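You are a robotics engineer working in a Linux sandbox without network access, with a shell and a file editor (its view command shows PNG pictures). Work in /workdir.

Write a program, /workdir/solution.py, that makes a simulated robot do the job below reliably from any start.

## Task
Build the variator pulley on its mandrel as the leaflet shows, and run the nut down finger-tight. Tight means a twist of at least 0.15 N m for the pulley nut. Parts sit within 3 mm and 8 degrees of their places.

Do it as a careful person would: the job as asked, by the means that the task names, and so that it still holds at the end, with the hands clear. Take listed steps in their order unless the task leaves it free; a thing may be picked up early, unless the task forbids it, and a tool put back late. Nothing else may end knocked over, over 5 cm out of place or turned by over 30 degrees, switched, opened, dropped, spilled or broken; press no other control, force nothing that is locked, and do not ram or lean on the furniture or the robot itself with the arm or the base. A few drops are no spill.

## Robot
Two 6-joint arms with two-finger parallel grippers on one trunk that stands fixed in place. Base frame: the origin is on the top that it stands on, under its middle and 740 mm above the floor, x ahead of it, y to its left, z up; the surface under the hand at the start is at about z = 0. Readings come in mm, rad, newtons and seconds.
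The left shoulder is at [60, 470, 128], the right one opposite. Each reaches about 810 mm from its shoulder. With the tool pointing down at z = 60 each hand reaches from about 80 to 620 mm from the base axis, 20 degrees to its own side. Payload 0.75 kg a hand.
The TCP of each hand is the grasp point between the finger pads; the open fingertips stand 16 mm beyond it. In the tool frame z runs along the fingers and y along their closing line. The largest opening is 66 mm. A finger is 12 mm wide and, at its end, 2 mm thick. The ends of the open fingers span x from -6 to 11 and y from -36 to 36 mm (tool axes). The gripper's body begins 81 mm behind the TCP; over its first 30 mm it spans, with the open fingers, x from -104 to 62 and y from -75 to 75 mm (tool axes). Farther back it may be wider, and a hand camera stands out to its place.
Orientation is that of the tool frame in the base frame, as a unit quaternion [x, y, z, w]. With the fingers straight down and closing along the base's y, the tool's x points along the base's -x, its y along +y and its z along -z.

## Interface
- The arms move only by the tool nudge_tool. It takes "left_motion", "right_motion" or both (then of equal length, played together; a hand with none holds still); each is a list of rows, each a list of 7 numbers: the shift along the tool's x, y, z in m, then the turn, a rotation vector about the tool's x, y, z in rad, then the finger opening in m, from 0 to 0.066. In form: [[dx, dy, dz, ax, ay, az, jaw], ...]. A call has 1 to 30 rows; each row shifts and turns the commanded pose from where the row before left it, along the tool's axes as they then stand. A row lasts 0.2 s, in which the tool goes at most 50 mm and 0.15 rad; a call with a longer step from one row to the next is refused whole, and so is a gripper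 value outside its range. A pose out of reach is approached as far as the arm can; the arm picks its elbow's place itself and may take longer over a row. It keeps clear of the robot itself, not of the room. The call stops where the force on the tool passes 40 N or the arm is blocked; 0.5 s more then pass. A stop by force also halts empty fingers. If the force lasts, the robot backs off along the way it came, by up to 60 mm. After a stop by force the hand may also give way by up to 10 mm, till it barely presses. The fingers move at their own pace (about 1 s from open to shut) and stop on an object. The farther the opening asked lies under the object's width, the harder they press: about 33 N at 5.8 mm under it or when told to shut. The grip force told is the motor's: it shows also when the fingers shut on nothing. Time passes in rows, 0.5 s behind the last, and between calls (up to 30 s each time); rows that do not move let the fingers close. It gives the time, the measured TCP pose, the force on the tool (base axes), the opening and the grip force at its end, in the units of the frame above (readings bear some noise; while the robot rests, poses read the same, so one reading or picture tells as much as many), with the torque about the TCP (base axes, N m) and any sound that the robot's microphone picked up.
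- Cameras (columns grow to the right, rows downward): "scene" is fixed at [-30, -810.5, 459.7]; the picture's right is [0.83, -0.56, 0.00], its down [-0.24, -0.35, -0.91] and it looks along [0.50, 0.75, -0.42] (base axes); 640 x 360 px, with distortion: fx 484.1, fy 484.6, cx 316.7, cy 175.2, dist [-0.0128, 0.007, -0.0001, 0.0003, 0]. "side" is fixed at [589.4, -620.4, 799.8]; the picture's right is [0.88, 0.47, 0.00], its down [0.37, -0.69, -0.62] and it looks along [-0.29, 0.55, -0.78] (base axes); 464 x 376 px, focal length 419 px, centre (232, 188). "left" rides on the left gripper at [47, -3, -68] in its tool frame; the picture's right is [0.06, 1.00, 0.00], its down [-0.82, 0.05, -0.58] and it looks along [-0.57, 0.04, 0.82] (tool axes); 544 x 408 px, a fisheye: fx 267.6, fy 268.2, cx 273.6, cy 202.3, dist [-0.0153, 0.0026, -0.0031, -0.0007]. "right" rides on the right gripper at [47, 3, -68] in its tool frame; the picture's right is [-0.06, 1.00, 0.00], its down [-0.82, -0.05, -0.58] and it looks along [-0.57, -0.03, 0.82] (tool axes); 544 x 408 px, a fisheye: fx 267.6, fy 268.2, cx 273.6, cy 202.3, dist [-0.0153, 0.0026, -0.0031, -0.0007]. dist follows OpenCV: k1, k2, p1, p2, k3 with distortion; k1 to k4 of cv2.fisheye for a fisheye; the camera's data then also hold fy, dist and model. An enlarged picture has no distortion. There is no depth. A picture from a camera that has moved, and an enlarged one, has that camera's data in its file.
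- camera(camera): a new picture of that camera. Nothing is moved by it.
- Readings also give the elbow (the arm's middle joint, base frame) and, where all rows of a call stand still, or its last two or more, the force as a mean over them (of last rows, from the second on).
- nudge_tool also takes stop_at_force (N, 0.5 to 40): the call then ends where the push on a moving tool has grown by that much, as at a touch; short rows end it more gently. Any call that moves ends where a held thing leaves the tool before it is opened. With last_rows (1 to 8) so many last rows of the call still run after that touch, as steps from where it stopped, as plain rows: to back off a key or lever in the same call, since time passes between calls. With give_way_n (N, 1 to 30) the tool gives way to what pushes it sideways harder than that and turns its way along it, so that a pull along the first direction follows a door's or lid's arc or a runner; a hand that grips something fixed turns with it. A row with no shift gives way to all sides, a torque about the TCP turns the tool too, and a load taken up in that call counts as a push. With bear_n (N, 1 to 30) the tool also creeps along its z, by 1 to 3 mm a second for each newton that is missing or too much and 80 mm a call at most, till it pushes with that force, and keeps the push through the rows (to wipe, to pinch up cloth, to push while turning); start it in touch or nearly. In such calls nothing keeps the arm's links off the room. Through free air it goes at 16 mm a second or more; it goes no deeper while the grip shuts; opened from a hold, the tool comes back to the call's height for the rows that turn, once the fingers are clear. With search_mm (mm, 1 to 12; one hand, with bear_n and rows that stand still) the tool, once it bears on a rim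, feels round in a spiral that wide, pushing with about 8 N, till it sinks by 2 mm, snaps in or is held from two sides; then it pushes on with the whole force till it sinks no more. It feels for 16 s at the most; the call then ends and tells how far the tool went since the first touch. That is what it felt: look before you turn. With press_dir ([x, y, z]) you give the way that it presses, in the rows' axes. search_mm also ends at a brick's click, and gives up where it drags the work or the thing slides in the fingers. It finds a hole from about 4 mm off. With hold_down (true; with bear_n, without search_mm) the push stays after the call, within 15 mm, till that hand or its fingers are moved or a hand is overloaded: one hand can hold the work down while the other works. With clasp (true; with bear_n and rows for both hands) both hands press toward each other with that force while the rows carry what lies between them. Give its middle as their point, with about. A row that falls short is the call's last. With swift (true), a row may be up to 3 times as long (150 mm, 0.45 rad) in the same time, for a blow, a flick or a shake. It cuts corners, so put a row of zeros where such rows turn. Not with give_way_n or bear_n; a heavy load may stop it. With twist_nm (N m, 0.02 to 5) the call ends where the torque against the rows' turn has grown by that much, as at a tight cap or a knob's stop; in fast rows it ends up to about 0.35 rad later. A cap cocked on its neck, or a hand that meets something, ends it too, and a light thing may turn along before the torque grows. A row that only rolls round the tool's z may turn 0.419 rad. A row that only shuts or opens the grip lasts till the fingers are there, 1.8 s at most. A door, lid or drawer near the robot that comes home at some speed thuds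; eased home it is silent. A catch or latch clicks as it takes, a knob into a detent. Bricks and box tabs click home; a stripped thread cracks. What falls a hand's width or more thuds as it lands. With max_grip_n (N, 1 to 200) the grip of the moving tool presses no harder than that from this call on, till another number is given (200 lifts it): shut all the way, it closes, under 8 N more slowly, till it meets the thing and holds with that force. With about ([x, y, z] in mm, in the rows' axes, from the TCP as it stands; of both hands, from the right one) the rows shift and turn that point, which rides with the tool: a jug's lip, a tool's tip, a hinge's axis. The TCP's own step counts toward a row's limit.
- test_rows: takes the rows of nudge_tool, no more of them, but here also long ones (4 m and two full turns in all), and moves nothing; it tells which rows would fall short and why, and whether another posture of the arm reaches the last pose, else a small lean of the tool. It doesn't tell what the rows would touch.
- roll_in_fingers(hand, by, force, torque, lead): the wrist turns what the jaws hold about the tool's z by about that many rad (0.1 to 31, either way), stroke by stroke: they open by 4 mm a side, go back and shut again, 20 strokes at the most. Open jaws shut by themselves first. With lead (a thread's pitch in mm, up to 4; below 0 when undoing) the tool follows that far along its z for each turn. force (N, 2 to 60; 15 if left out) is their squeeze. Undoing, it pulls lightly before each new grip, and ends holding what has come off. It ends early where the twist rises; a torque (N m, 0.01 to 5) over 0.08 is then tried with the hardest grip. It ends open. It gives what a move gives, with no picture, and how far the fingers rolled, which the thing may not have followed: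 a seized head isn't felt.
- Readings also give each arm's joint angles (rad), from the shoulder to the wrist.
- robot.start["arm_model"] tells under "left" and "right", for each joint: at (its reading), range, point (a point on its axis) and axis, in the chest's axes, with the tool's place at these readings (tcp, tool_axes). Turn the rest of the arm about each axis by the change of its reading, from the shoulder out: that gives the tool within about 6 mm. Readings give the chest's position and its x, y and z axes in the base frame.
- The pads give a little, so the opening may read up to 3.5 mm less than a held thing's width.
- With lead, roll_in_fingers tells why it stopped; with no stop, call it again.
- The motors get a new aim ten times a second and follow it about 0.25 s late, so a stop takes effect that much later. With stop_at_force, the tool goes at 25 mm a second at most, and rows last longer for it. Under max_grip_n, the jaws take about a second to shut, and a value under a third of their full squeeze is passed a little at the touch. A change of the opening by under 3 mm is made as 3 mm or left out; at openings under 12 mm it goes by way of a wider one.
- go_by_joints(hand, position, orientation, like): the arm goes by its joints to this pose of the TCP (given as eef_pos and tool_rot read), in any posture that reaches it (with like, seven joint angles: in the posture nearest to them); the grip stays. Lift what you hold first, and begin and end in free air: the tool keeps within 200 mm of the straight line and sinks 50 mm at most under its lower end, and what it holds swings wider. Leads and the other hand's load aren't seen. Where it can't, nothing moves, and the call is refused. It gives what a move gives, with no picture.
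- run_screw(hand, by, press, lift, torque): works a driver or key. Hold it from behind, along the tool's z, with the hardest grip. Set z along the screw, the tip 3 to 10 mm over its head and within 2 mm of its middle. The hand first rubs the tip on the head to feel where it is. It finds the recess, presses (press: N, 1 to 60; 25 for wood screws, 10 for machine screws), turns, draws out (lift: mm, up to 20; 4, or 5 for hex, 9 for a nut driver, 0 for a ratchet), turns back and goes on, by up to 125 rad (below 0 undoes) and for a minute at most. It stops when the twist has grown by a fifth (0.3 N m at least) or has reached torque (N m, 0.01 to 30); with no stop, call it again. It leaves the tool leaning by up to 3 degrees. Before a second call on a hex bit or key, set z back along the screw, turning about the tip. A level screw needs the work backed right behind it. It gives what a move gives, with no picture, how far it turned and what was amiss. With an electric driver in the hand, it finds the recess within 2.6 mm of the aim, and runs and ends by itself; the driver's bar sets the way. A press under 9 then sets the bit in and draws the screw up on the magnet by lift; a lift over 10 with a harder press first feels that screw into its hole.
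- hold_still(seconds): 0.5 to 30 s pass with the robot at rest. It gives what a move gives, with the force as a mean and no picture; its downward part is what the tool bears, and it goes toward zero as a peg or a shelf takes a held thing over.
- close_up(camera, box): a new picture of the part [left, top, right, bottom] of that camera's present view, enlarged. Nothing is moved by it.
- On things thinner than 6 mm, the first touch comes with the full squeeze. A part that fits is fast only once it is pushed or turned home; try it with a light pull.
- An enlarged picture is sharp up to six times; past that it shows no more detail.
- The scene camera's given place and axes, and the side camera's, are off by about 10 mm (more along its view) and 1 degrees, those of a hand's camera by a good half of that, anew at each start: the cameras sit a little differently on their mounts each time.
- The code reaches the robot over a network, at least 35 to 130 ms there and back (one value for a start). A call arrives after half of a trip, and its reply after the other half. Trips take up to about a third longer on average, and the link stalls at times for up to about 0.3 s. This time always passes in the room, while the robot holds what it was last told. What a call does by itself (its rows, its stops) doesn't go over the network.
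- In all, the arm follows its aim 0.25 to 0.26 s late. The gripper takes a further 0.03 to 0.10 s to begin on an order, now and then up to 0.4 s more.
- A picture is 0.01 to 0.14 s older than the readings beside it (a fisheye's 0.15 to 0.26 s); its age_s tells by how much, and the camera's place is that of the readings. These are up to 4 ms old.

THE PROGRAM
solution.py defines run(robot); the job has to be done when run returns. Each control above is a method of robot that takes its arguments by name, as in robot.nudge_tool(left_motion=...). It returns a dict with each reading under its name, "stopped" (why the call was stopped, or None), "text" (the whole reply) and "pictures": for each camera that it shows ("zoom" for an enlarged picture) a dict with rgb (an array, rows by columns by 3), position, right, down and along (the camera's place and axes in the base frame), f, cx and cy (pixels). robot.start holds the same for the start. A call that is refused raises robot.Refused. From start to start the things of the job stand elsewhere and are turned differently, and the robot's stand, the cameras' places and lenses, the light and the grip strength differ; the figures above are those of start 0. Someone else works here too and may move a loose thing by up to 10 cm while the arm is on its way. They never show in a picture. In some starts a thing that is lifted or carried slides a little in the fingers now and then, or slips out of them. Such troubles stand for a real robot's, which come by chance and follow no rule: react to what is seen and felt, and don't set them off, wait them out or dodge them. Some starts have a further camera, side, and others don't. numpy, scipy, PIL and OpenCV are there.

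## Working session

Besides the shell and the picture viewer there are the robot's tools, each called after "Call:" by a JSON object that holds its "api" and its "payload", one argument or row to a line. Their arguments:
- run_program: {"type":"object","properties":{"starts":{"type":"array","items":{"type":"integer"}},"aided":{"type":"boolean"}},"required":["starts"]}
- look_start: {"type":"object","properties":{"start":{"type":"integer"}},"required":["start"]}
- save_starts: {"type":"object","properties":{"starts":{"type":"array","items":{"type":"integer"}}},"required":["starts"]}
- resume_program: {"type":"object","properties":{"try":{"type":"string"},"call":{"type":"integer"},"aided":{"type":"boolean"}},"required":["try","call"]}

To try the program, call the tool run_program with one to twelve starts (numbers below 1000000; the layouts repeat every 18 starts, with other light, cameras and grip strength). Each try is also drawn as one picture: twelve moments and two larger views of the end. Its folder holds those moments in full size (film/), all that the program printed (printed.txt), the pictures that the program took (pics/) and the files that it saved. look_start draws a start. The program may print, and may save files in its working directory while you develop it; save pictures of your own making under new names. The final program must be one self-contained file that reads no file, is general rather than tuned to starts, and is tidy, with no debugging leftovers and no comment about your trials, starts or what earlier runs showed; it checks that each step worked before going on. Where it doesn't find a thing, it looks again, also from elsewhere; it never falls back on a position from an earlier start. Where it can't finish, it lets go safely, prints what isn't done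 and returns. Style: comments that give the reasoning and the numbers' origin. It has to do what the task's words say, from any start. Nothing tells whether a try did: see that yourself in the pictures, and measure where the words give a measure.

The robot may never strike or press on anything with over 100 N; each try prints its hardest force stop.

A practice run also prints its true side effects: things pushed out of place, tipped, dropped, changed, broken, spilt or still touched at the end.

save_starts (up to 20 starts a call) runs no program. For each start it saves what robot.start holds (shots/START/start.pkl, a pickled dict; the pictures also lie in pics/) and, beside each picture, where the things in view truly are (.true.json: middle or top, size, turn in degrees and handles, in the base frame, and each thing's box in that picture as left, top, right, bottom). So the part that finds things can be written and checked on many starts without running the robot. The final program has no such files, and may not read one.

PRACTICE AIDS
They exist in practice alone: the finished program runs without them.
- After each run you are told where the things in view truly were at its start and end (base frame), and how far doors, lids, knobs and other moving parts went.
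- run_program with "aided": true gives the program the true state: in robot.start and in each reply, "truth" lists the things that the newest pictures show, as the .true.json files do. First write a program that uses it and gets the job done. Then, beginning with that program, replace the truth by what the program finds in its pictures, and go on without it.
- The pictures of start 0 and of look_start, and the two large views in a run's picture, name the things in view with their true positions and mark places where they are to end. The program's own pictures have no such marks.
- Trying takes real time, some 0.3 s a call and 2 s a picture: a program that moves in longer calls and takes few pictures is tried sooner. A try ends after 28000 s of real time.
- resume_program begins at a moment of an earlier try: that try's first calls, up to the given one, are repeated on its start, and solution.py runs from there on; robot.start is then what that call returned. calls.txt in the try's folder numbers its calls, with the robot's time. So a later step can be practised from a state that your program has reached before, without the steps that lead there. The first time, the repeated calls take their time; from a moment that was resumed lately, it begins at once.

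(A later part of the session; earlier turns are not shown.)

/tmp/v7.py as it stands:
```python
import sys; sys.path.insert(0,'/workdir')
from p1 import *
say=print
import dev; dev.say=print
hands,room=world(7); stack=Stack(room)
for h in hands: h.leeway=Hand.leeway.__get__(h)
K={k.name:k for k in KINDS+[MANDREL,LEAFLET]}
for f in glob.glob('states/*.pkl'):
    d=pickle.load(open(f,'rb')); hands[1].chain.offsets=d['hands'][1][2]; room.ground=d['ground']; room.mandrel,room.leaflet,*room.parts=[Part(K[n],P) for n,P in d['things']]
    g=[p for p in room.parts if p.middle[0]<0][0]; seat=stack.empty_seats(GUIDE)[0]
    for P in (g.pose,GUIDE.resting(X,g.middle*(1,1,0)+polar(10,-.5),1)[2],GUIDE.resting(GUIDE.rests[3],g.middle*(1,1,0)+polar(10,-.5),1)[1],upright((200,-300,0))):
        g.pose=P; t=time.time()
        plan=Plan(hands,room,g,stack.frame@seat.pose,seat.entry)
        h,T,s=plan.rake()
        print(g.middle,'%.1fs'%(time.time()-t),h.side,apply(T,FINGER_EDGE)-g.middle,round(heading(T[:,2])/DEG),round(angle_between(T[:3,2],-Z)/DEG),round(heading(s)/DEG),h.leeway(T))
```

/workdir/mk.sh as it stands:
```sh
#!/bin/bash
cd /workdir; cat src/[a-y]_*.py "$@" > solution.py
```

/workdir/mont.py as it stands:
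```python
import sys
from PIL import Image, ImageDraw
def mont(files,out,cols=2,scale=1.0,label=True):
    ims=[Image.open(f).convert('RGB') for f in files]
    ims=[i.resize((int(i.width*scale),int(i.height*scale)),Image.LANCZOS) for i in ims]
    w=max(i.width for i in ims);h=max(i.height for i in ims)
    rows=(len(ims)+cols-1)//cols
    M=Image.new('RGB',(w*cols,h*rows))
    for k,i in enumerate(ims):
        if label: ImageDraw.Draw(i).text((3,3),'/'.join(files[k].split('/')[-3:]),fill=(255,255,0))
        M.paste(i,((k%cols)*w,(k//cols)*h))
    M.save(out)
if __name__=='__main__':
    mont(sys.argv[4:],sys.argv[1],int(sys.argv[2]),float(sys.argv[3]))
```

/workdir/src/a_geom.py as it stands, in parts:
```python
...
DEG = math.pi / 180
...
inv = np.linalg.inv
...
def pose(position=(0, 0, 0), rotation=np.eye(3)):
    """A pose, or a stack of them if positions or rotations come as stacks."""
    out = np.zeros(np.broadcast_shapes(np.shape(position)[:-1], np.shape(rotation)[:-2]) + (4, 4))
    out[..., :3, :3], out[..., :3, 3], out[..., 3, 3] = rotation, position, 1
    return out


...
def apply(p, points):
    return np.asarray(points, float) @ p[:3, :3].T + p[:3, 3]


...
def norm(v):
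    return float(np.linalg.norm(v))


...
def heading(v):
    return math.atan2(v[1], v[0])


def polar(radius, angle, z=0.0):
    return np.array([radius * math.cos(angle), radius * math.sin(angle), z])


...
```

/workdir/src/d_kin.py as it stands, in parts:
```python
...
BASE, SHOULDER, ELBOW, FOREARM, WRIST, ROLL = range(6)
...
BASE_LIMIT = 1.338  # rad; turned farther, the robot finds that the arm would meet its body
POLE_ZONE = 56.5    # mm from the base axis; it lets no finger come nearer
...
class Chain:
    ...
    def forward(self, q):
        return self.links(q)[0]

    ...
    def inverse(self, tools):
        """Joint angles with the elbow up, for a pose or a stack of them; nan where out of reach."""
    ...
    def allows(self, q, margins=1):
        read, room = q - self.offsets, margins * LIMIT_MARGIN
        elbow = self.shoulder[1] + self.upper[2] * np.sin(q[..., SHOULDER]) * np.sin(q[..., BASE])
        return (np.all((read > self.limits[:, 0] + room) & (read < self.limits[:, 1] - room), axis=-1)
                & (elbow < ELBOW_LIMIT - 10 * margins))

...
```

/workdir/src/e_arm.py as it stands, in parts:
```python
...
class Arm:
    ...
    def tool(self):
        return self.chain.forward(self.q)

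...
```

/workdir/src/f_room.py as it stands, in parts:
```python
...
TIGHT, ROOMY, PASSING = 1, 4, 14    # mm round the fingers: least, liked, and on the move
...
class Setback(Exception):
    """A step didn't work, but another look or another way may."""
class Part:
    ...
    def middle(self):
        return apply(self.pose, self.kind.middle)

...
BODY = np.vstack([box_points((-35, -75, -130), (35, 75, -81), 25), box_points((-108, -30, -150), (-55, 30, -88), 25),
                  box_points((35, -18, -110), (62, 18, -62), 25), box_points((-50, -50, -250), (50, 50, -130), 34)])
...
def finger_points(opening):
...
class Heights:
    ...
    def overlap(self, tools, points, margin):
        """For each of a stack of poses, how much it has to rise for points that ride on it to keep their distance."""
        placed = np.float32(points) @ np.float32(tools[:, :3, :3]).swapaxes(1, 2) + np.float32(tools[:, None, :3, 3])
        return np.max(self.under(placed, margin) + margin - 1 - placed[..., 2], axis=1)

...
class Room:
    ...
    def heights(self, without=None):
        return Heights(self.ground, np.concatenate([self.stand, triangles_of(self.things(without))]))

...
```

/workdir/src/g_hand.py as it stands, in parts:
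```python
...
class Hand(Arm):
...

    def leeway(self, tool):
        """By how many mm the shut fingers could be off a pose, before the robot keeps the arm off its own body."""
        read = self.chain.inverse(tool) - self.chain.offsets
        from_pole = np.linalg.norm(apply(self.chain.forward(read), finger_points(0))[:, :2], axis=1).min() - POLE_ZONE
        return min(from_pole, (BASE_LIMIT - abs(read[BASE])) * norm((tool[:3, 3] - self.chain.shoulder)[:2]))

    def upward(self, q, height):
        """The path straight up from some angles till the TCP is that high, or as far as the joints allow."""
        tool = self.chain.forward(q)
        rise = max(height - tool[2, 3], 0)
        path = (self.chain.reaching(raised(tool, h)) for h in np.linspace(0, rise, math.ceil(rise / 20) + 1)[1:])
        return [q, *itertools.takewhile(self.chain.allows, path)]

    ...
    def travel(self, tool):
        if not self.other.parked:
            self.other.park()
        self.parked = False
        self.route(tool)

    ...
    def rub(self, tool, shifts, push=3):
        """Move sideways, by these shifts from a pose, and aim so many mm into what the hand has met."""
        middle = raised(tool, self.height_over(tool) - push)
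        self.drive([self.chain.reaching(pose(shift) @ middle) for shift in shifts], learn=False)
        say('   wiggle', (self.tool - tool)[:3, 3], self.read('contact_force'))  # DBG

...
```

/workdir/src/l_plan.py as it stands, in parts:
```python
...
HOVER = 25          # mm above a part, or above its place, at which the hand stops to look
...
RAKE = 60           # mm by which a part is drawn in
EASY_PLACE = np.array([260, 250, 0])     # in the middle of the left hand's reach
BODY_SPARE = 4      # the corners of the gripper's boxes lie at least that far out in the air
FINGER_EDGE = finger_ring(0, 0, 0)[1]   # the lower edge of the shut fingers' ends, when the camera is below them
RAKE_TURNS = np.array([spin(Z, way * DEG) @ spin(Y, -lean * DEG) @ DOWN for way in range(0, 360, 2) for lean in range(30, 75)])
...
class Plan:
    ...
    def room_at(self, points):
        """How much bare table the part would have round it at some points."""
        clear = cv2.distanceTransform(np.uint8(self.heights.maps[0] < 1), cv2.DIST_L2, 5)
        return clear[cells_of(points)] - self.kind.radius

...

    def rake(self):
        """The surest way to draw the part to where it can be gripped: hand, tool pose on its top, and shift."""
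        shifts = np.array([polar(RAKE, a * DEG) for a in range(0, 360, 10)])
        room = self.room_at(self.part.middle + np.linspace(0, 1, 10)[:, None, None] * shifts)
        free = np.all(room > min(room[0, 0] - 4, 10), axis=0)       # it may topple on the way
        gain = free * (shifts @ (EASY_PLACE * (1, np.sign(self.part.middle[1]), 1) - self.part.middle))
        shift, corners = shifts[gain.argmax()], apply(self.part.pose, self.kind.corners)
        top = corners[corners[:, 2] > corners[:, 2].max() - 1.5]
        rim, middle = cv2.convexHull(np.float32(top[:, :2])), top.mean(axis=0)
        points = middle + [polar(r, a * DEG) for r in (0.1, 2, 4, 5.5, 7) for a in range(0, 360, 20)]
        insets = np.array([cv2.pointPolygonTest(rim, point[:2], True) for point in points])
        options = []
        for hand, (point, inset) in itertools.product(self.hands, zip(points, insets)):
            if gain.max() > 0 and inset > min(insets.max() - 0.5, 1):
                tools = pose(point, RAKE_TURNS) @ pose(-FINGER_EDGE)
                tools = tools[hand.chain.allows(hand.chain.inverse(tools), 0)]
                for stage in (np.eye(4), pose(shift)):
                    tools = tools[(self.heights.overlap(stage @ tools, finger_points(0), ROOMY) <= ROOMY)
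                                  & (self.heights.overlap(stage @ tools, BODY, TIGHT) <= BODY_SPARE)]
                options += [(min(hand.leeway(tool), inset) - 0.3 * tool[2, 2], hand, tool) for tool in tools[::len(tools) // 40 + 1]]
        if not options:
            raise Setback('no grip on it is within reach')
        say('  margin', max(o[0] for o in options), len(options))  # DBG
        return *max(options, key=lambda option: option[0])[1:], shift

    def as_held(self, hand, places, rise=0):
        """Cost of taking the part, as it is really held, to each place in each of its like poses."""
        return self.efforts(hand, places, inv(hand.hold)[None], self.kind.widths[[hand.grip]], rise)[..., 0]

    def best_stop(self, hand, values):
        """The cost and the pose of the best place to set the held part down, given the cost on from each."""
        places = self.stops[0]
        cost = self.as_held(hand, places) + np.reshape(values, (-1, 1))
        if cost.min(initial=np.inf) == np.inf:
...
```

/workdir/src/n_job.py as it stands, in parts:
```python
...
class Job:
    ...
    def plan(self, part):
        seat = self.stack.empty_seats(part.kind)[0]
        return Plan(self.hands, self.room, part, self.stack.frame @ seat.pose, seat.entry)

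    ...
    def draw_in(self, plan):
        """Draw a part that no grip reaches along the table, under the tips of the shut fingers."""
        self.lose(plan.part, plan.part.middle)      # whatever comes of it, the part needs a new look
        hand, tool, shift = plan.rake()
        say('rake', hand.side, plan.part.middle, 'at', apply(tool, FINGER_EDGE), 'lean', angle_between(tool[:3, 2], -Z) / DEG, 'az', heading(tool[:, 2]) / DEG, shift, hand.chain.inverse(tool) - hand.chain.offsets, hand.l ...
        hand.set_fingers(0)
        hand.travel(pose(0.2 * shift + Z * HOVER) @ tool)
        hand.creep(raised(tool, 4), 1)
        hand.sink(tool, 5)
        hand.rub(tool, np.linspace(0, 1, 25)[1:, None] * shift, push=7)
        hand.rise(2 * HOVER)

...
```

View /workdir/shots/7/pics/000_side.png

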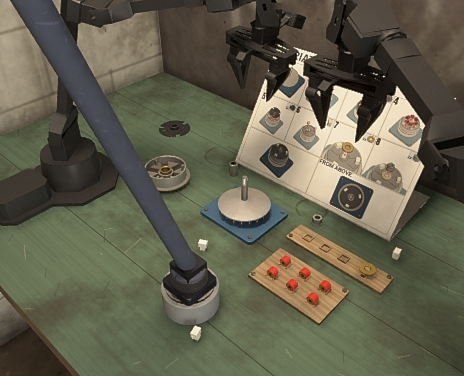

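```bash
cd /workdir; cat ed.py; OMP_NUM_THREADS=1 python3 - <<'E'
import re
p='/workdir/src/l_plan.py'; s=open(p).read()
a=s.index("    def rake(self):"); b=s.index("    def as_held(self")
new='''    def rake(self):
        """The surest way to draw the part to where it can be gripped: hand, tool pose on its top, and shifts from there."""
        ways = np.arange(0, RAKE, 2.5)[:, None, None] * [polar(1, a * DEG) for a in range(0, 360, 10)]
        room = self.room_at(self.part.middle + ways)
        free = np.all(room > min(room[0, 0] - 4, 10), axis=0)       # it may topple on the way
        gain = free * (ways[-1] @ (EASY_PLACE * (1, np.sign(self.part.middle[1]), 1) - self.part.middle))
        way, corners = ways[:, gain.argmax()], apply(self.part.pose, self.kind.corners)
        top = corners[corners[:, 2] > corners[:, 2].max() - 1.5]
        rim = cv2.convexHull(np.float32(top[:, :2]))
        points = top.mean(axis=0) + [polar(r, a * DEG) for r in (0.1, 2, 4, 5.5, 7, 8) for a in range(0, 360, 12)]
        insets = np.array([cv2.pointPolygonTest(rim, point[:2], True) for point in points])

        def clear(tools):
            return ((self.heights.overlap(tools, finger_points(0), ROOMY) <= ROOMY)
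                    & (self.heights.overlap(tools, BODY, TIGHT) <= BODY_SPARE))

        # The fingers may be off by as much as they lie inside both the part's top and the arm's reach.
        best, chosen = -np.inf, None
        for hand, i in itertools.product(self.hands, np.argsort(-insets)):
            if gain.max() > 0 and insets[i] >= max(best, min(insets.max(), 0.5)):
                tools = pose(points[i], RAKE_TURNS) @ pose(-FINGER_EDGE)
                tools = tools[hand.chain.allows(hand.chain.inverse(tools), 0)]
                tools = tools[clear(tools) & clear(pose(way[len(way) // 3]) @ tools)]
                if len(tools):
                    margins = np.minimum(hand.leeway(tools), insets[i]) - 0.3 * tools[:, 2, 2]
                    if margins.max() > best:
                        best, chosen = margins.max(), (hand, tools[margins.argmax()])
        if not chosen:
            raise Setback('no grip on it is within reach')
        say('  margin', best)  # DBG
        return *chosen, way[np.logical_and.accumulate(clear(pose(way) @ chosen[1]))]

'''
open(p,'w').write(s[:a]+new+s[b:])
p='/workdir/src/g_hand.py'; s=open(p).read()
a=s.index("    def leeway(self"); b=s.index("    def upward(self")
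new='''    def leeway(self, tools):
        """By how many mm the shut fingers could be off some like poses, before the robot keeps the arm off its own body."""
        read = self.chain.inverse(tools) - self.chain.offsets
        stated = self.chain.forward(read[0]) @ inv(tools[0]) @ tools
        fingers = finger_points(0) @ stated[:, :2, :3].swapaxes(1, 2) + stated[:, None, :2, 3]
        lever = np.linalg.norm((tools[:, :3, 3] - self.chain.shoulder)[:, :2], axis=1)
        return np.minimum(np.linalg.norm(fingers, axis=2).min(axis=1) - POLE_ZONE, (BASE_LIMIT - abs(read[:, BASE])) * lever)

'''
open(p,'w').write(s[:a]+new+s[b:])
p='/workdir/src/n_job.py'; s=open(p).read()
s=s.replace("hand, tool, shift = plan.rake()","hand, tool, way = plan.rake()")
s=s.replace("/ DEG, shift, hand.chain.inverse(tool) - hand.chain.offsets, hand.leeway(tool))  # DBG","/ DEG, way[-1], hand.chain.inverse(tool) - hand.chain.offsets, hand.leeway(tool[None]))  # DBG")
s=s.replace("hand.travel(pose(0.2 * shift + Z * HOVER) @ tool)","hand.travel(pose(way[5] + Z * HOVER) @ tool)")
s=s.replace("hand.rub(tool, np.linspace(0, 1, 25)[1:, None] * shift, push=7)","hand.rub(tool, way, push=7)")
open(p,'w').write(s)
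p='/tmp/v7.py'; s=open(p).read()
s=s.replace("round(heading(s)/DEG),h.leeway(T))","round(heading(s[-1])/DEG),norm(s[-1]),h.leeway(T[None]))")
open(p,'w').write(s)
E
OMP_NUM_THREADS=1 python3 /tmp/v7.py
```

```text
import sys
def sub(f,a,b,n=1):
    p='/workdir/src/'+f+('' if f.endswith('.py') else '.py'); s=open(p).read()
    assert s.count(a)>=1, (f,'missing',a[:60])
    assert n==0 or s.count(a)==n, (f,s.count(a),a[:60])
    open(p,'w').write(s.replace(a,b))
  margin 1.1298087867233433
[-49.16 -60.99  10.91] 3.6s right [ 7.9  -1.72 10.  ] 150 70 -30 52.5 [1.37]
  margin 4.058521363380974
[-40.39 -65.78   5.5 ] 4.4s right [ 5.65 -4.09  5.5 ] 154 64 -30 40.0 [4.18]
  margin 0.1407265367164368
[-40.39 -65.78   7.54] 0.2s right [ 5.69 -3.53 10.91] 158 61 -30 57.5 [-0.51]
  margin 5.559875688483148
[ 200. -300.   10.] 0.3s left [-0.07 -0.07 10.  ] -92 65 40 20.0 [11.91]
  margin 1.0476479736141555
[-49.31 -60.74  10.58] 3.5s right [ 7.88 -1.72 10.  ] 150 70 -30 52.5 [0.95]
  margin 4.040746822606917
[-40.53 -65.53   5.5 ] 4.3s right [ 5.65 -4.09  5.5 ] 154 64 -30 40.0 [3.87]
  margin 0.1407265367164368
[-40.53 -65.53   7.54] 0.1s right [ 5.59 -3.71 10.91] 158 61 -30 49.99999999999999 [-0.79]
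  margin 5.559875688483148
[ 200. -300.   10.] 0.3s left [-0.07 -0.07 10.  ] -92 65 40 20.0 [11.91]
  margin 0.961695995650467
[-50.06 -60.55  10.59] 3.4s right [ 6.42 -2.9  10.  ] 152 70 -30 52.5 [1.16]
  margin 3.4845257920877795
[-41.29 -65.34   5.5 ] 4.5s right [ 5.65 -4.09  5.5 ] 154 64 -30 40.0 [3.35]
  margin 0.13612348535130425
[-41.29 -65.34   7.54] 0.1s right [ 5.69 -3.53 10.91] 156 62 -30 57.5 [0.49]
  margin 5.7493553506275195
[ 200. -300.   10.] 1.6s right [ 0.01  0.1  10.  ] 8 30 40 57.49999999999999 [6.47]
  margin 0.7452121572035877
[-51.07 -63.19   9.28] 3.5s right [ 6.52 -2.73 10.  ] 152 69 -30 52.5 [0.64]
  margin 4.05852079599678
[-42.29 -67.98   5.5 ] 4.3s right [ 5.65 -4.09  5.5 ] 154 64 -30 40.0 [4.16]
  margin 0.14072451306026654
[-42.29 -67.98   7.54] 0.1s right [ 5.69 -3.53 10.91] 158 61 -30 57.5 [0.32]
  margin 5.7493553506275195
[ 200. -300.   10.] 1.6s right [ 0.01  0.1  10.  ] 8 30 40 57.49999999999999 [7.18]
```

```bash
cd /workdir; ./mk.sh x1.py x6.py; echo ok
```

```text
ok
```

Call:
{"api": "run_program", "payload": {
  "starts": [7,25,43,61]
}}

```text
start 7: the program ran to its end; ended at 83 s after 32 calls; force stops 0; side effects: none; picture: runs/042_start7/film.png
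truly, at the start (base frame, mm): steel bush middle [332.0, 207.0, 17.0], turned -57.0 degrees; sliding pulley face middle [208.0, 309.0, 19.0], turned 175.0 degrees; ramp plate middle [377.0, 472.0, 5.0], turned 92.0 degrees; roller weight middle [141.0, -70.0, 17.0], turned -90.0 degrees; roller weight middle [141.0, -115.0, 17.0], turned -90.0 degrees; roller weight middle [141.0, -160.0, 17.0], turned -90.0 degrees; roller weight middle [179.0, -70.0, 17.0], turned -90.0 degrees; roller weight middle [179.0, -115.0, 17.0], turned -90.0 degrees; roller weight middle [179.0, -160.0, 17.0], turned -90.0 degrees; slide guide middle [106.0, 79.0, 10.0], turned 28.0 degrees; slide guide middle [346.0, -212.0, 10.0], turned 96.0 degrees; slide guide middle [-45.0, -60.0, 10.0], turned 108.0 degrees; thick washer middle [267.0, -194.0, 18.0], turned -90.0 degrees; pulley nut middle [327.0, -40.0, 7.0], turned -60.0 degrees; leaflet middle [471.0, 30.0, 133.0], turned -89.0 degrees
truly, at the end (base frame, mm): steel bush middle [332.0, 207.0, 17.0], turned -57.0 degrees; sliding pulley face middle [208.0, 309.0, 19.0], turned 175.0 degrees; ramp plate middle [377.0, 472.0, 5.0], turned 92.0 degrees; roller weight middle [141.0, -70.0, 17.0], turned -90.0 degrees; roller weight middle [141.0, -115.0, 17.0], turned -90.0 degrees; roller weight middle [141.0, -160.0, 17.0], turned -90.0 degrees; roller weight middle [179.0, -70.0, 17.0], turned -90.0 degrees; roller weight middle [179.0, -115.0, 17.0], turned -90.0 degrees; roller weight middle [179.0, -160.0, 17.0], turned -90.0 degrees; slide guide middle [106.0, 79.0, 10.0], turned 28.0 degrees; slide guide middle [346.0, -212.0, 10.0], turned 96.0 degrees; slide guide middle [-39.0, -58.0, 8.0], turned 94.0 degrees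; thick washer middle [267.0, -194.0, 18.0], turned -90.0 degrees; pulley nut middle [327.0, -40.0, 7.0], turned -60.0 degrees

start 25: the program ran to its end; ended at 287 s after 115 calls; force stops 0; side effects: none; picture: runs/042_start25/film.png
truly, at the start (base frame, mm): steel bush middle [332.0, 207.0, 17.0], turned -57.0 degrees; sliding pulley face middle [208.0, 309.0, 19.0], turned 175.0 degrees; ramp plate middle [377.0, 472.0, 5.0], turned 92.0 degrees; roller weight middle [141.0, -70.0, 17.0], turned -90.0 degrees; roller weight middle [141.0, -115.0, 17.0], turned -90.0 degrees; roller weight middle [141.0, -160.0, 17.0], turned -90.0 degrees; roller weight middle [179.0, -70.0, 17.0], turned -90.0 degrees; roller weight middle [179.0, -115.0, 17.0], turned -90.0 degrees; roller weight middle [179.0, -160.0, 17.0], turned -90.0 degrees; slide guide middle [106.0, 79.0, 10.0], turned 28.0 degrees; slide guide middle [346.0, -212.0, 10.0], turned 96.0 degrees; slide guide middle [-45.0, -60.0, 10.0], turned 108.0 degrees; thick washer middle [267.0, -194.0, 18.0], turned -90.0 degrees; pulley nut middle [327.0, -40.0, 7.0], turned -60.0 degrees; leaflet middle [471.0, 30.0, 133.0], turned -89.0 degrees
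truly, at the end (base frame, mm): steel bush middle [332.0, 207.0, 17.0], turned -57.0 degrees; sliding pulley face middle [208.0, 309.0, 19.0], turned 175.0 degrees; ramp plate middle [377.0, 472.0, 5.0], turned 92.0 degrees; roller weight middle [141.0, -70.0, 17.0], turned -90.0 degrees; roller weight middle [141.0, -115.0, 17.0], turned -90.0 degrees; roller weight middle [141.0, -160.0, 17.0], turned -90.0 degrees; roller weight middle [179.0, -70.0, 17.0], turned -90.0 degrees; roller weight middle [179.0, -115.0, 17.0], turned -90.0 degrees; roller weight middle [179.0, -160.0, 17.0], turned -90.0 degrees; slide guide middle [106.0, 79.0, 10.0], turned 28.0 degrees; slide guide middle [346.0, -212.0, 10.0], turned 96.0 degrees; slide guide middle [-44.0, -58.0, 8.0], turned 102.0 degrees; thick washer middle [267.0, -194.0, 18.0], turned -90.0 degrees; pulley nut middle [327.0, -40.0, 7.0], turned -60.0 degrees

start 43: the program ran to its end; ended at 297 s after 116 calls; force stops 0; side effects: none; picture: runs/042_start43/film.png
truly, at the start (base frame, mm): steel bush middle [332.0, 207.0, 17.0], turned -57.0 degrees; sliding pulley face middle [208.0, 309.0, 19.0], turned 175.0 degrees; ramp plate middle [377.0, 472.0, 5.0], turned 92.0 degrees; roller weight middle [141.0, -70.0, 17.0], turned -90.0 degrees; roller weight middle [141.0, -115.0, 17.0], turned -90.0 degrees; roller weight middle [141.0, -160.0, 17.0], turned -90.0 degrees; roller weight middle [179.0, -70.0, 17.0], turned -90.0 degrees; roller weight middle [179.0, -115.0, 17.0], turned -90.0 degrees; roller weight middle [179.0, -160.0, 17.0], turned -90.0 degrees; slide guide middle [106.0, 79.0, 10.0], turned 28.0 degrees; slide guide middle [346.0, -212.0, 10.0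], turned 96.0 degrees; slide guide middle [-45.0, -60.0, 10.0], turned 108.0 degrees; thick washer middle [267.0, -194.0, 18.0], turned -90.0 degrees; pulley nut middle [327.0, -40.0, 7.0], turned -60.0 degrees; leaflet middle [471.0, 30.0, 133.0], turned -89.0 degrees
truly, at the end (base frame, mm): steel bush middle [332.0, 207.0, 17.0], turned -57.0 degrees; sliding pulley face middle [208.0, 309.0, 19.0], turned 175.0 degrees; ramp plate middle [377.0, 472.0, 5.0], turned 92.0 degrees; roller weight middle [141.0, -70.0, 17.0], turned -90.0 degrees; roller weight middle [141.0, -115.0, 17.0], turned -90.0 degrees; roller weight middle [141.0, -160.0, 17.0], turned -90.0 degrees; roller weight middle [179.0, -70.0, 17.0], turned -90.0 degrees; roller weight middle [179.0, -115.0, 17.0], turned -90.0 degrees; roller weight middle [179.0, -160.0, 17.0], turned -90.0 degrees; slide guide middle [106.0, 79.0, 10.0], turned 28.0 degrees; slide guide middle [346.0, -212.0, 10.0], turned 96.0 degrees; slide guide middle [-41.0, -59.0, 8.0], turned 101.0 degrees; thick washer middle [267.0, -194.0, 18.0], turned -90.0 degrees; pulley nut middle [327.0, -40.0, 7.0], turned -60.0 degrees

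start 61: the program ran to its end; ended at 66 s after 29 calls; force stops 0; side effects: none; picture: runs/042_start61/film.png
truly, at the start (base frame, mm): steel bush middle [332.0, 207.0, 17.0], turned -57.0 degrees; sliding pulley face middle [208.0, 309.0, 19.0], turned 175.0 degrees; ramp plate middle [377.0, 472.0, 5.0], turned 92.0 degrees; roller weight middle [141.0, -70.0, 17.0], turned -90.0 degrees; roller weight middle [141.0, -115.0, 17.0], turned -90.0 degrees; roller weight middle [141.0, -160.0, 17.0], turned -90.0 degrees; roller weight middle [179.0, -70.0, 17.0], turned -90.0 degrees; roller weight middle [179.0, -115.0, 17.0], turned -90.0 degrees; roller weight middle [179.0, -160.0, 17.0], turned -90.0 degrees; slide guide middle [106.0, 79.0, 10.0], turned 28.0 degrees; slide guide middle [346.0, -212.0, 10.0], turned 96.0 degrees; slide guide middle [-45.0, -60.0, 10.0], turned 108.0 degrees; thick washer middle [267.0, -194.0, 18.0], turned -90.0 degrees; pulley nut middle [327.0, -40.0, 7.0], turned -60.0 degrees; leaflet middle [471.0, 30.0, 133.0], turned -89.0 degrees
truly, at the end (base frame, mm): steel bush middle [332.0, 207.0, 17.0], turned -57.0 degrees; sliding pulley face middle [208.0, 309.0, 19.0], turned 175.0 degrees; ramp plate middle [377.0, 472.0, 5.0], turned 92.0 degrees; roller weight middle [141.0, -70.0, 17.0], turned -90.0 degrees; roller weight middle [141.0, -115.0, 17.0], turned -90.0 degrees; roller weight middle [141.0, -160.0, 17.0], turned -90.0 degrees; roller weight middle [179.0, -70.0, 17.0], turned -90.0 degrees; roller weight middle [179.0, -115.0, 17.0], turned -90.0 degrees; roller weight middle [179.0, -160.0, 17.0], turned -90.0 degrees; slide guide middle [106.0, 79.0, 10.0], turned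 28.0 degrees; slide guide middle [346.0, -212.0, 10.0], turned 96.0 degrees; slide guide middle [-43.0, -62.0, 8.0], turned 111.0 degrees; thick washer middle [267.0, -194.0, 18.0], turned -90.0 degrees; pulley nut middle [327.0, -40.0, 7.0], turned -60.0 degrees
```

```bash
cd /workdir; for s in 7 25 43 61; do echo == $s; head -c 3500 runs/042_start$s/out.txt | cut -c1-220 | head -40; done; ls runs/042_start7/pics runs/042_start61/pics
```

```text
== 7
survey [array([ 342.832, -211.45 ,    9.96 ]), array([99.861, 79.798, 10.747]), array([-50.063, -60.55 ,  10.589])] [ 0.489  0.416 -0.433 -1.044  1.389  2.787]
GUIDE [-50.063 -60.55   10.589] [0.006 0.001 1.   ] inf
  margin 0.961695995650467
rake right [-50.063 -60.55   10.589] at [-43.641 -63.453  20.589] lean 70.0000000000417 az 152.0 [ 45.466 -26.25    0.   ] [ 1.334  0.453  2.224  1.658  1.119 -2.694] [1.158]
   creep 20.0 11.18
   creep 8.5 1.97
   creep 3.8 0.35
   sink 2.8 [ 0.043 -1.074  2.14 ] [0.4, 1.8, 3.0]
   sink -2.2 [0.62  1.236 0.426] [-0.6, -4.9, 5.5]
   sink -5.0 [1.13  3.251 0.306] [-1.5, -4.4, 8.5]
   wiggle [ 39.599 -24.801  -2.919] [-2.1, 6.2, -1.0]
examine [-46. -60.   0.] 18 [('slide guide', 0.43, 12), ('slide guide', 0.39, -3), ('slide guide', 0.39, -4)]
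examine [114. -44.   0.] 12 [('slide guide', 0.36, -9), ('slide guide', 0.31, -26), ('slide guide', 0.26, -48)]
examine [-44. -58.   0.] 24 [('slide guide', 0.39, -4), ('slide guide', 0.38, -5), ('slide guide', 0.38, -6)]
== 25
survey [array([ 341.657, -211.972,    9.742]), array([100.153,  78.546,   9.604]), array([-51.07 , -63.185,   9.279])] [ 0.672  0.294 -0.228 -1.344  1.34   3.584]
GUIDE [-51.07  -63.185   9.279] [-0.008  0.015  1.   ] inf
  margin 0.7002958450717282
rake right [-51.07  -63.185   9.279] at [-44.551 -65.913  19.278] lean 69.00000000004398 az 152.0 [ 45.466 -26.25    0.   ] [ 1.337  0.445  2.229  1.658  1.102 -2.702] [0.593]
   creep 19.6 10.52
   creep 8.4 0.68
   creep 3.1 0.23
   sink 2.1 [-0.285  0.238  2.425] [-1.8, -5.4, 2.9]
   sink -2.9 [3.051 3.961 0.369] [0.4, -5.1, 6.9]
   sink -5.0 [ 4.931  5.156 -0.245] [1.3, -4.2, 8.0]
   wiggle [ 38.999 -25.561  -3.553] [-2.6, 5.5, -0.4]
examine [-44. -58.   0.] 26 [('slide guide', 0.74, 110), ('slide guide', 0.74, 110), ('slide guide', 0.61, 78)]
GUIDE [-50.142 -60.535   6.302] [-0.01   0.933  0.359] inf
  margin -8.395550597296689
rake right [-50.142 -60.535   6.302] at [-43.824 -59.15   17.36 ] lean 68.00000000004631 az 156.0 [ 32.476 -18.75    0.   ] [ 1.334  0.475  2.148  1.561  1.121 -2.642] [-8.508]
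   creep 20.3 12.44
  REACH [ 1.335  0.433  2.137  1.548  1.123 -2.6  ] [('right hand out of reach, approached as far as the arm can', "row 1 (row 1: the arm would meet the robot's body; short by 6.0 mm and 0.017 rad)")]
SETBACK the right hand was stopped: out of reach
examine [-44. -60.   0.] 26 [('slide guide', 0.72, 105), ('slide guide', 0.72, 105), ('slide guide', 0.59, 70)]
GUIDE [-50.117 -60.392   6.536] [-0.008  0.934  0.358] inf
  margin -8.692456585803802
rake right [-50.117 -60.392   6.536] at [-43.841 -58.855  17.588] lean 68.00000000004631 az 156.0 [ 32.476 -18.75    0.   ] [ 1.334  0.474  2.147  1.561  1.121 -2.64 ] [-8.805]
   creep 21.7 12.35
  REACH [ 1.338  0.431  2.135  1.55   1.121 -2.599] [('right hand out of reach, approached as far as the arm can', "row 1 (row 1: the arm would meet the robot's body; short by 4.0 mm and 0.0 rad)")]
SETBACK the right hand was stopped: out of reach
examine [-44. -58.   0.] 26 [('slide guide', 0.75, 112), ('slide guide', 0.75, 112), ('slide guide', 0.49, 33)]
GUIDE [-50.063 -60.51    6.369] [-0.011  0.933  0.359] inf
  margin -8.42960616332258
rake right [-50.063 -60.51    6.369] at [-43.747 -59.109  17.426] lean 68.00000000004631 az 156.0 [ 32.476 -18.75    0.   ] [ 1.334  0.475  2.148  1.561  1.121 -2.642] [-8.542]
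   creep 21.4 12.24
  REACH [ 1.336  0.428  2.138  1.55   1.12  -2.6  ] [('right hand out of reach, approached as far as the arm can', "row 1 (row 1: the arm would meet the robot's body; short by 5.0 mm and 0.0 rad)")]
SETBACK the right hand was stopped: out of reach
examine [-44. -58.   0.] 26 [('slide guide', 0.73, 106), ('slide guide', 0.61, 78), ('slide guide', 0.49, 25)]
GUIDE [-50.139 -60.772   6.27 ] [-0.009  0.933  0.359] inf
  margin -8.139687748173172
rake right [-50.139 -60.772   6.27 ] at [-43.811 -59.405  17.324] lean 68.00000000004631 az 156.0 [ 32.476 -18.75    0.   ] [ 1.334  0.474  2.149  1.561  1.121 -2.643] [-8.252]
   creep 21.1 12.37
  REACH [ 1.335  0.432  2.137  1.552  1.123 -2.602] [('right hand out of reach, approached as far as the arm can', "row 1 (row 1: the arm would meet the robot's body; short by 3.0 mm and 0.0 rad)")]
SETBACK the right hand was stopped: out of reach
examine [-44. -60.   0.] 26 [('slide guide', 0.73, 108), ('slide guide', 0.73, 108), ('slide guide', 0.6, 74)]
== 43
survey [array([ 343.161, -212.058,    9.828]), array([102.025,  79.207,  10.528]), array([-49.164, -60.988,  10.906])] [ 0.435  0.375 -0.411 -1.102  1.414  2.826]
GUIDE [-49.164 -60.988  10.906] [0.008 0.005 1.   ] inf
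  margin 1.1298087867233433
rake right [-49.164 -60.988  10.906] at [-41.268 -62.709  20.906] lean 70.0000000000417 az 150.0 [ 45.466 -26.25    0.   ] [ 1.334  0.444  2.245  1.696  1.105 -2.709] [1.373]
   creep 21.4 12.15
   creep 10.9 1.80
   creep 4.7 0.45
   creep 0.9 0.75
   sink -0.1 [0.53  1.22  0.279] [-2.3, -5.1, 3.9]
   sink -5.0 [ 5.192  3.495 -1.981] [0.4, -5.3, 7.4]
   wiggle [ 38.629 -23.992  -3.264] [-2.5, 7.4, 1.5]
examine [-44. -60.   0.] 24 [('slide guide', 0.71, 102), ('slide guide', 0.71, 101), ('slide guide', 0.6, 73)]
GUIDE [-46.099 -59.38    7.537] [0.001 0.933 0.361] inf
  margin -3.5383792096799356
rake right [-46.099 -59.38    7.537] at [-39.783 -58.061  18.604] lean 69.00000000004398 az 150.0 [ 43.301 -25.      0.   ] [ 1.337  0.448  2.225  1.682  1.087 -2.688] [-3.646]
   creep 19.6 12.90
  REACH [ 1.336  0.402  2.212  1.665  1.083 -2.644] [('right hand out of reach, approached as far as the arm can', "row 2 (row 2: the arm would meet the robot's body; short by 5.0 mm and 0.0 rad)")]
SETBACK the right hand was stopped: out of reach
examine [-44. -60.   0.] 26 [('slide guide', 0.73, 107), ('slide guide', 0.73, 106), ('slide guide', 0.6, 71)]
GUIDE [-46.347 -59.809   7.766] [-0.001  0.933  0.359] inf
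  margin -2.948410759714915
rake right [-46.347 -59.809   7.766] at [-39.999 -58.638  18.822] lean 69.00000000004398 az 150.0 [ 43.301 -25.      0.   ] [ 1.337  0.447  2.228  1.682  1.087 -2.689] [-3.056]
   creep 20.4 12.70
  REACH [ 1.338  0.399  2.218  1.668  1.08  -2.646] [('right hand out of reach, approached as far as the arm can', "row 2 (row 2: the arm would meet the robot's body; short by 6.0 mm and 0.0 rad)")]
SETBACK the right hand was stopped: out of reach
examine [-44. -60.   0.] 26 [('slide guide', 0.73, 107), ('slide guide', 0.73, 107), ('slide guide', 0.61, 77)]
GUIDE [-46.495 -59.575   7.628] [-0.     0.932  0.362] inf
  margin -4.418122426959262
rake right [-46.495 -59.575   7.628] at [-40.178 -58.436  18.705] lean 69.00000000004398 az 152.0 [ 43.301 -25.      0.   ] [ 1.332  0.458  2.201  1.639  1.104 -2.671] [-4.516]
   creep 19.7 11.19
  REACH [ 1.332  0.41   2.194  1.624  1.104 -2.631] [('right hand out of reach, approached as far as the arm can', "row 2 (row 2: the arm would meet the robot's body; short by 6.0 mm and 0.0 rad)")]
SETBACK the right hand was stopped: out of reach
examine [-44. -60.   0.] 26 [('slide guide', 0.71, 101), ('slide guide', 0.61, 76), ('slide guide', 0.48, 26)]
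GUIDE [-46.342 -59.552   7.739] [-0.     0.932  0.362] inf
  margin -3.1554770257559683
rake right [-46.342 -59.552   7.739] at [-40.017 -58.432  18.813] lean 69.00000000004398 az 150.0 [ 43.301 -25.      0.   ] [ 1.338  0.447  2.227  1.682  1.087 -2.689] [-3.263]
   creep 21.0 14.03
  REACH [ 1.338  0.4    2.214  1.67   1.083 -2.647] [('right hand out of reach, approached as far as the arm can', "row 2 (row 2: the arm would meet the robot's body; short by 7.0 mm and 0.0 rad)")]
SETBACK the right hand was stopped: out of reach
examine [-44. -60.   0.] 26 [('slide guide', 0.72, 103), ('slide guide', 0.6, 74), ('slide guide', 0.48, 27)]
== 61
survey [array([100.214,  79.259,  10.455]), array([ 342.388, -212.135,    9.513]), array([-49.31 , -60.738,  10.581])] [ 0.432  0.381 -0.346 -1.041  1.332  2.64 ]
GUIDE [-49.31  -60.738  10.581] [0.007 0.003 1.   ] inf
  margin 1.0522130227204953
rake right [-49.31  -60.738  10.581] at [-41.432 -62.458  20.581] lean 70.0000000000417 az 150.0 [ 45.466 -26.25    0.   ] [ 1.335  0.446  2.242  1.695  1.106 -2.706] [0.95]
   creep 21.1 10.53
   creep 9.9 1.71
   creep 4.2 0.93
   creep 1.0 0.74
   sink -0.0 [-0.401  0.347  0.673] [-0.5, -5.6, 5.2]
   sink -5.0 [ 2.711  3.867 -0.987] [0.3, -4.8, 8.6]
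   wiggle [ 39.063 -24.911  -2.817] [-3.7, 4.4, 4.6]
examine [-50. -62.   0.] 20 [('slide guide', 0.44, 10), ('slide guide', 0.44, 10), ('slide guide', 0.43, 10)]
examine [-48. -62.   0.] 24 [('slide guide', 0.45, 15), ('slide guide', 0.43, 10), ('slide guide', 0.41, 2)]
runs/042_start61/pics:
000_left.json
000_left.png
000_right.json
000_right.png
000_scene.json
000_scene.png
000_side.json
000_side.png
017_zoom.json
017_zoom.png
018_right.json
018_right.png
021_zoom.json
021_zoom.png
027_right.json
027_right.png
030_zoom.json
030_zoom.png
032_right.json
032_right.png
035_zoom.json
035_zoom.png

runs/042_start7/pics:
000_left.json
000_left.png
000_right.json
000_right.png
000_scene.json
000_scene.png
000_side.json
000_side.png
017_zoom.json
017_zoom.png
018_right.json
018_right.png
021_zoom.json
021_zoom.png
027_right.json
027_right.png
031_zoom.json
031_zoom.png
034_zoom.json
034_zoom.png
037_right.json
037_right.png
039_zoom.json
039_zoom.png
```

```bash
cd /workdir; python3 mont.py v/a.jpg 3 0.8 runs/042_start7/pics/017_zoom.png runs/042_start7/pics/018_right.png runs/042_start7/pics/021_zoom.png runs/042_start61/pics/017_zoom.png runs/042_start61/pics/018_right.png runs/042_start61/pics/021_zoom.png; ls runs/042_start43/pics | head -20
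```

```text
000_left.json
000_left.png
000_right.json
000_right.png
000_scene.json
000_scene.png
000_side.json
000_side.png
017_zoom.json
017_zoom.png
018_right.json
018_right.png
021_zoom.json
021_zoom.png
027_right.json
027_right.png
030_zoom.json
030_zoom.png
047_right.json
047_right.png
```

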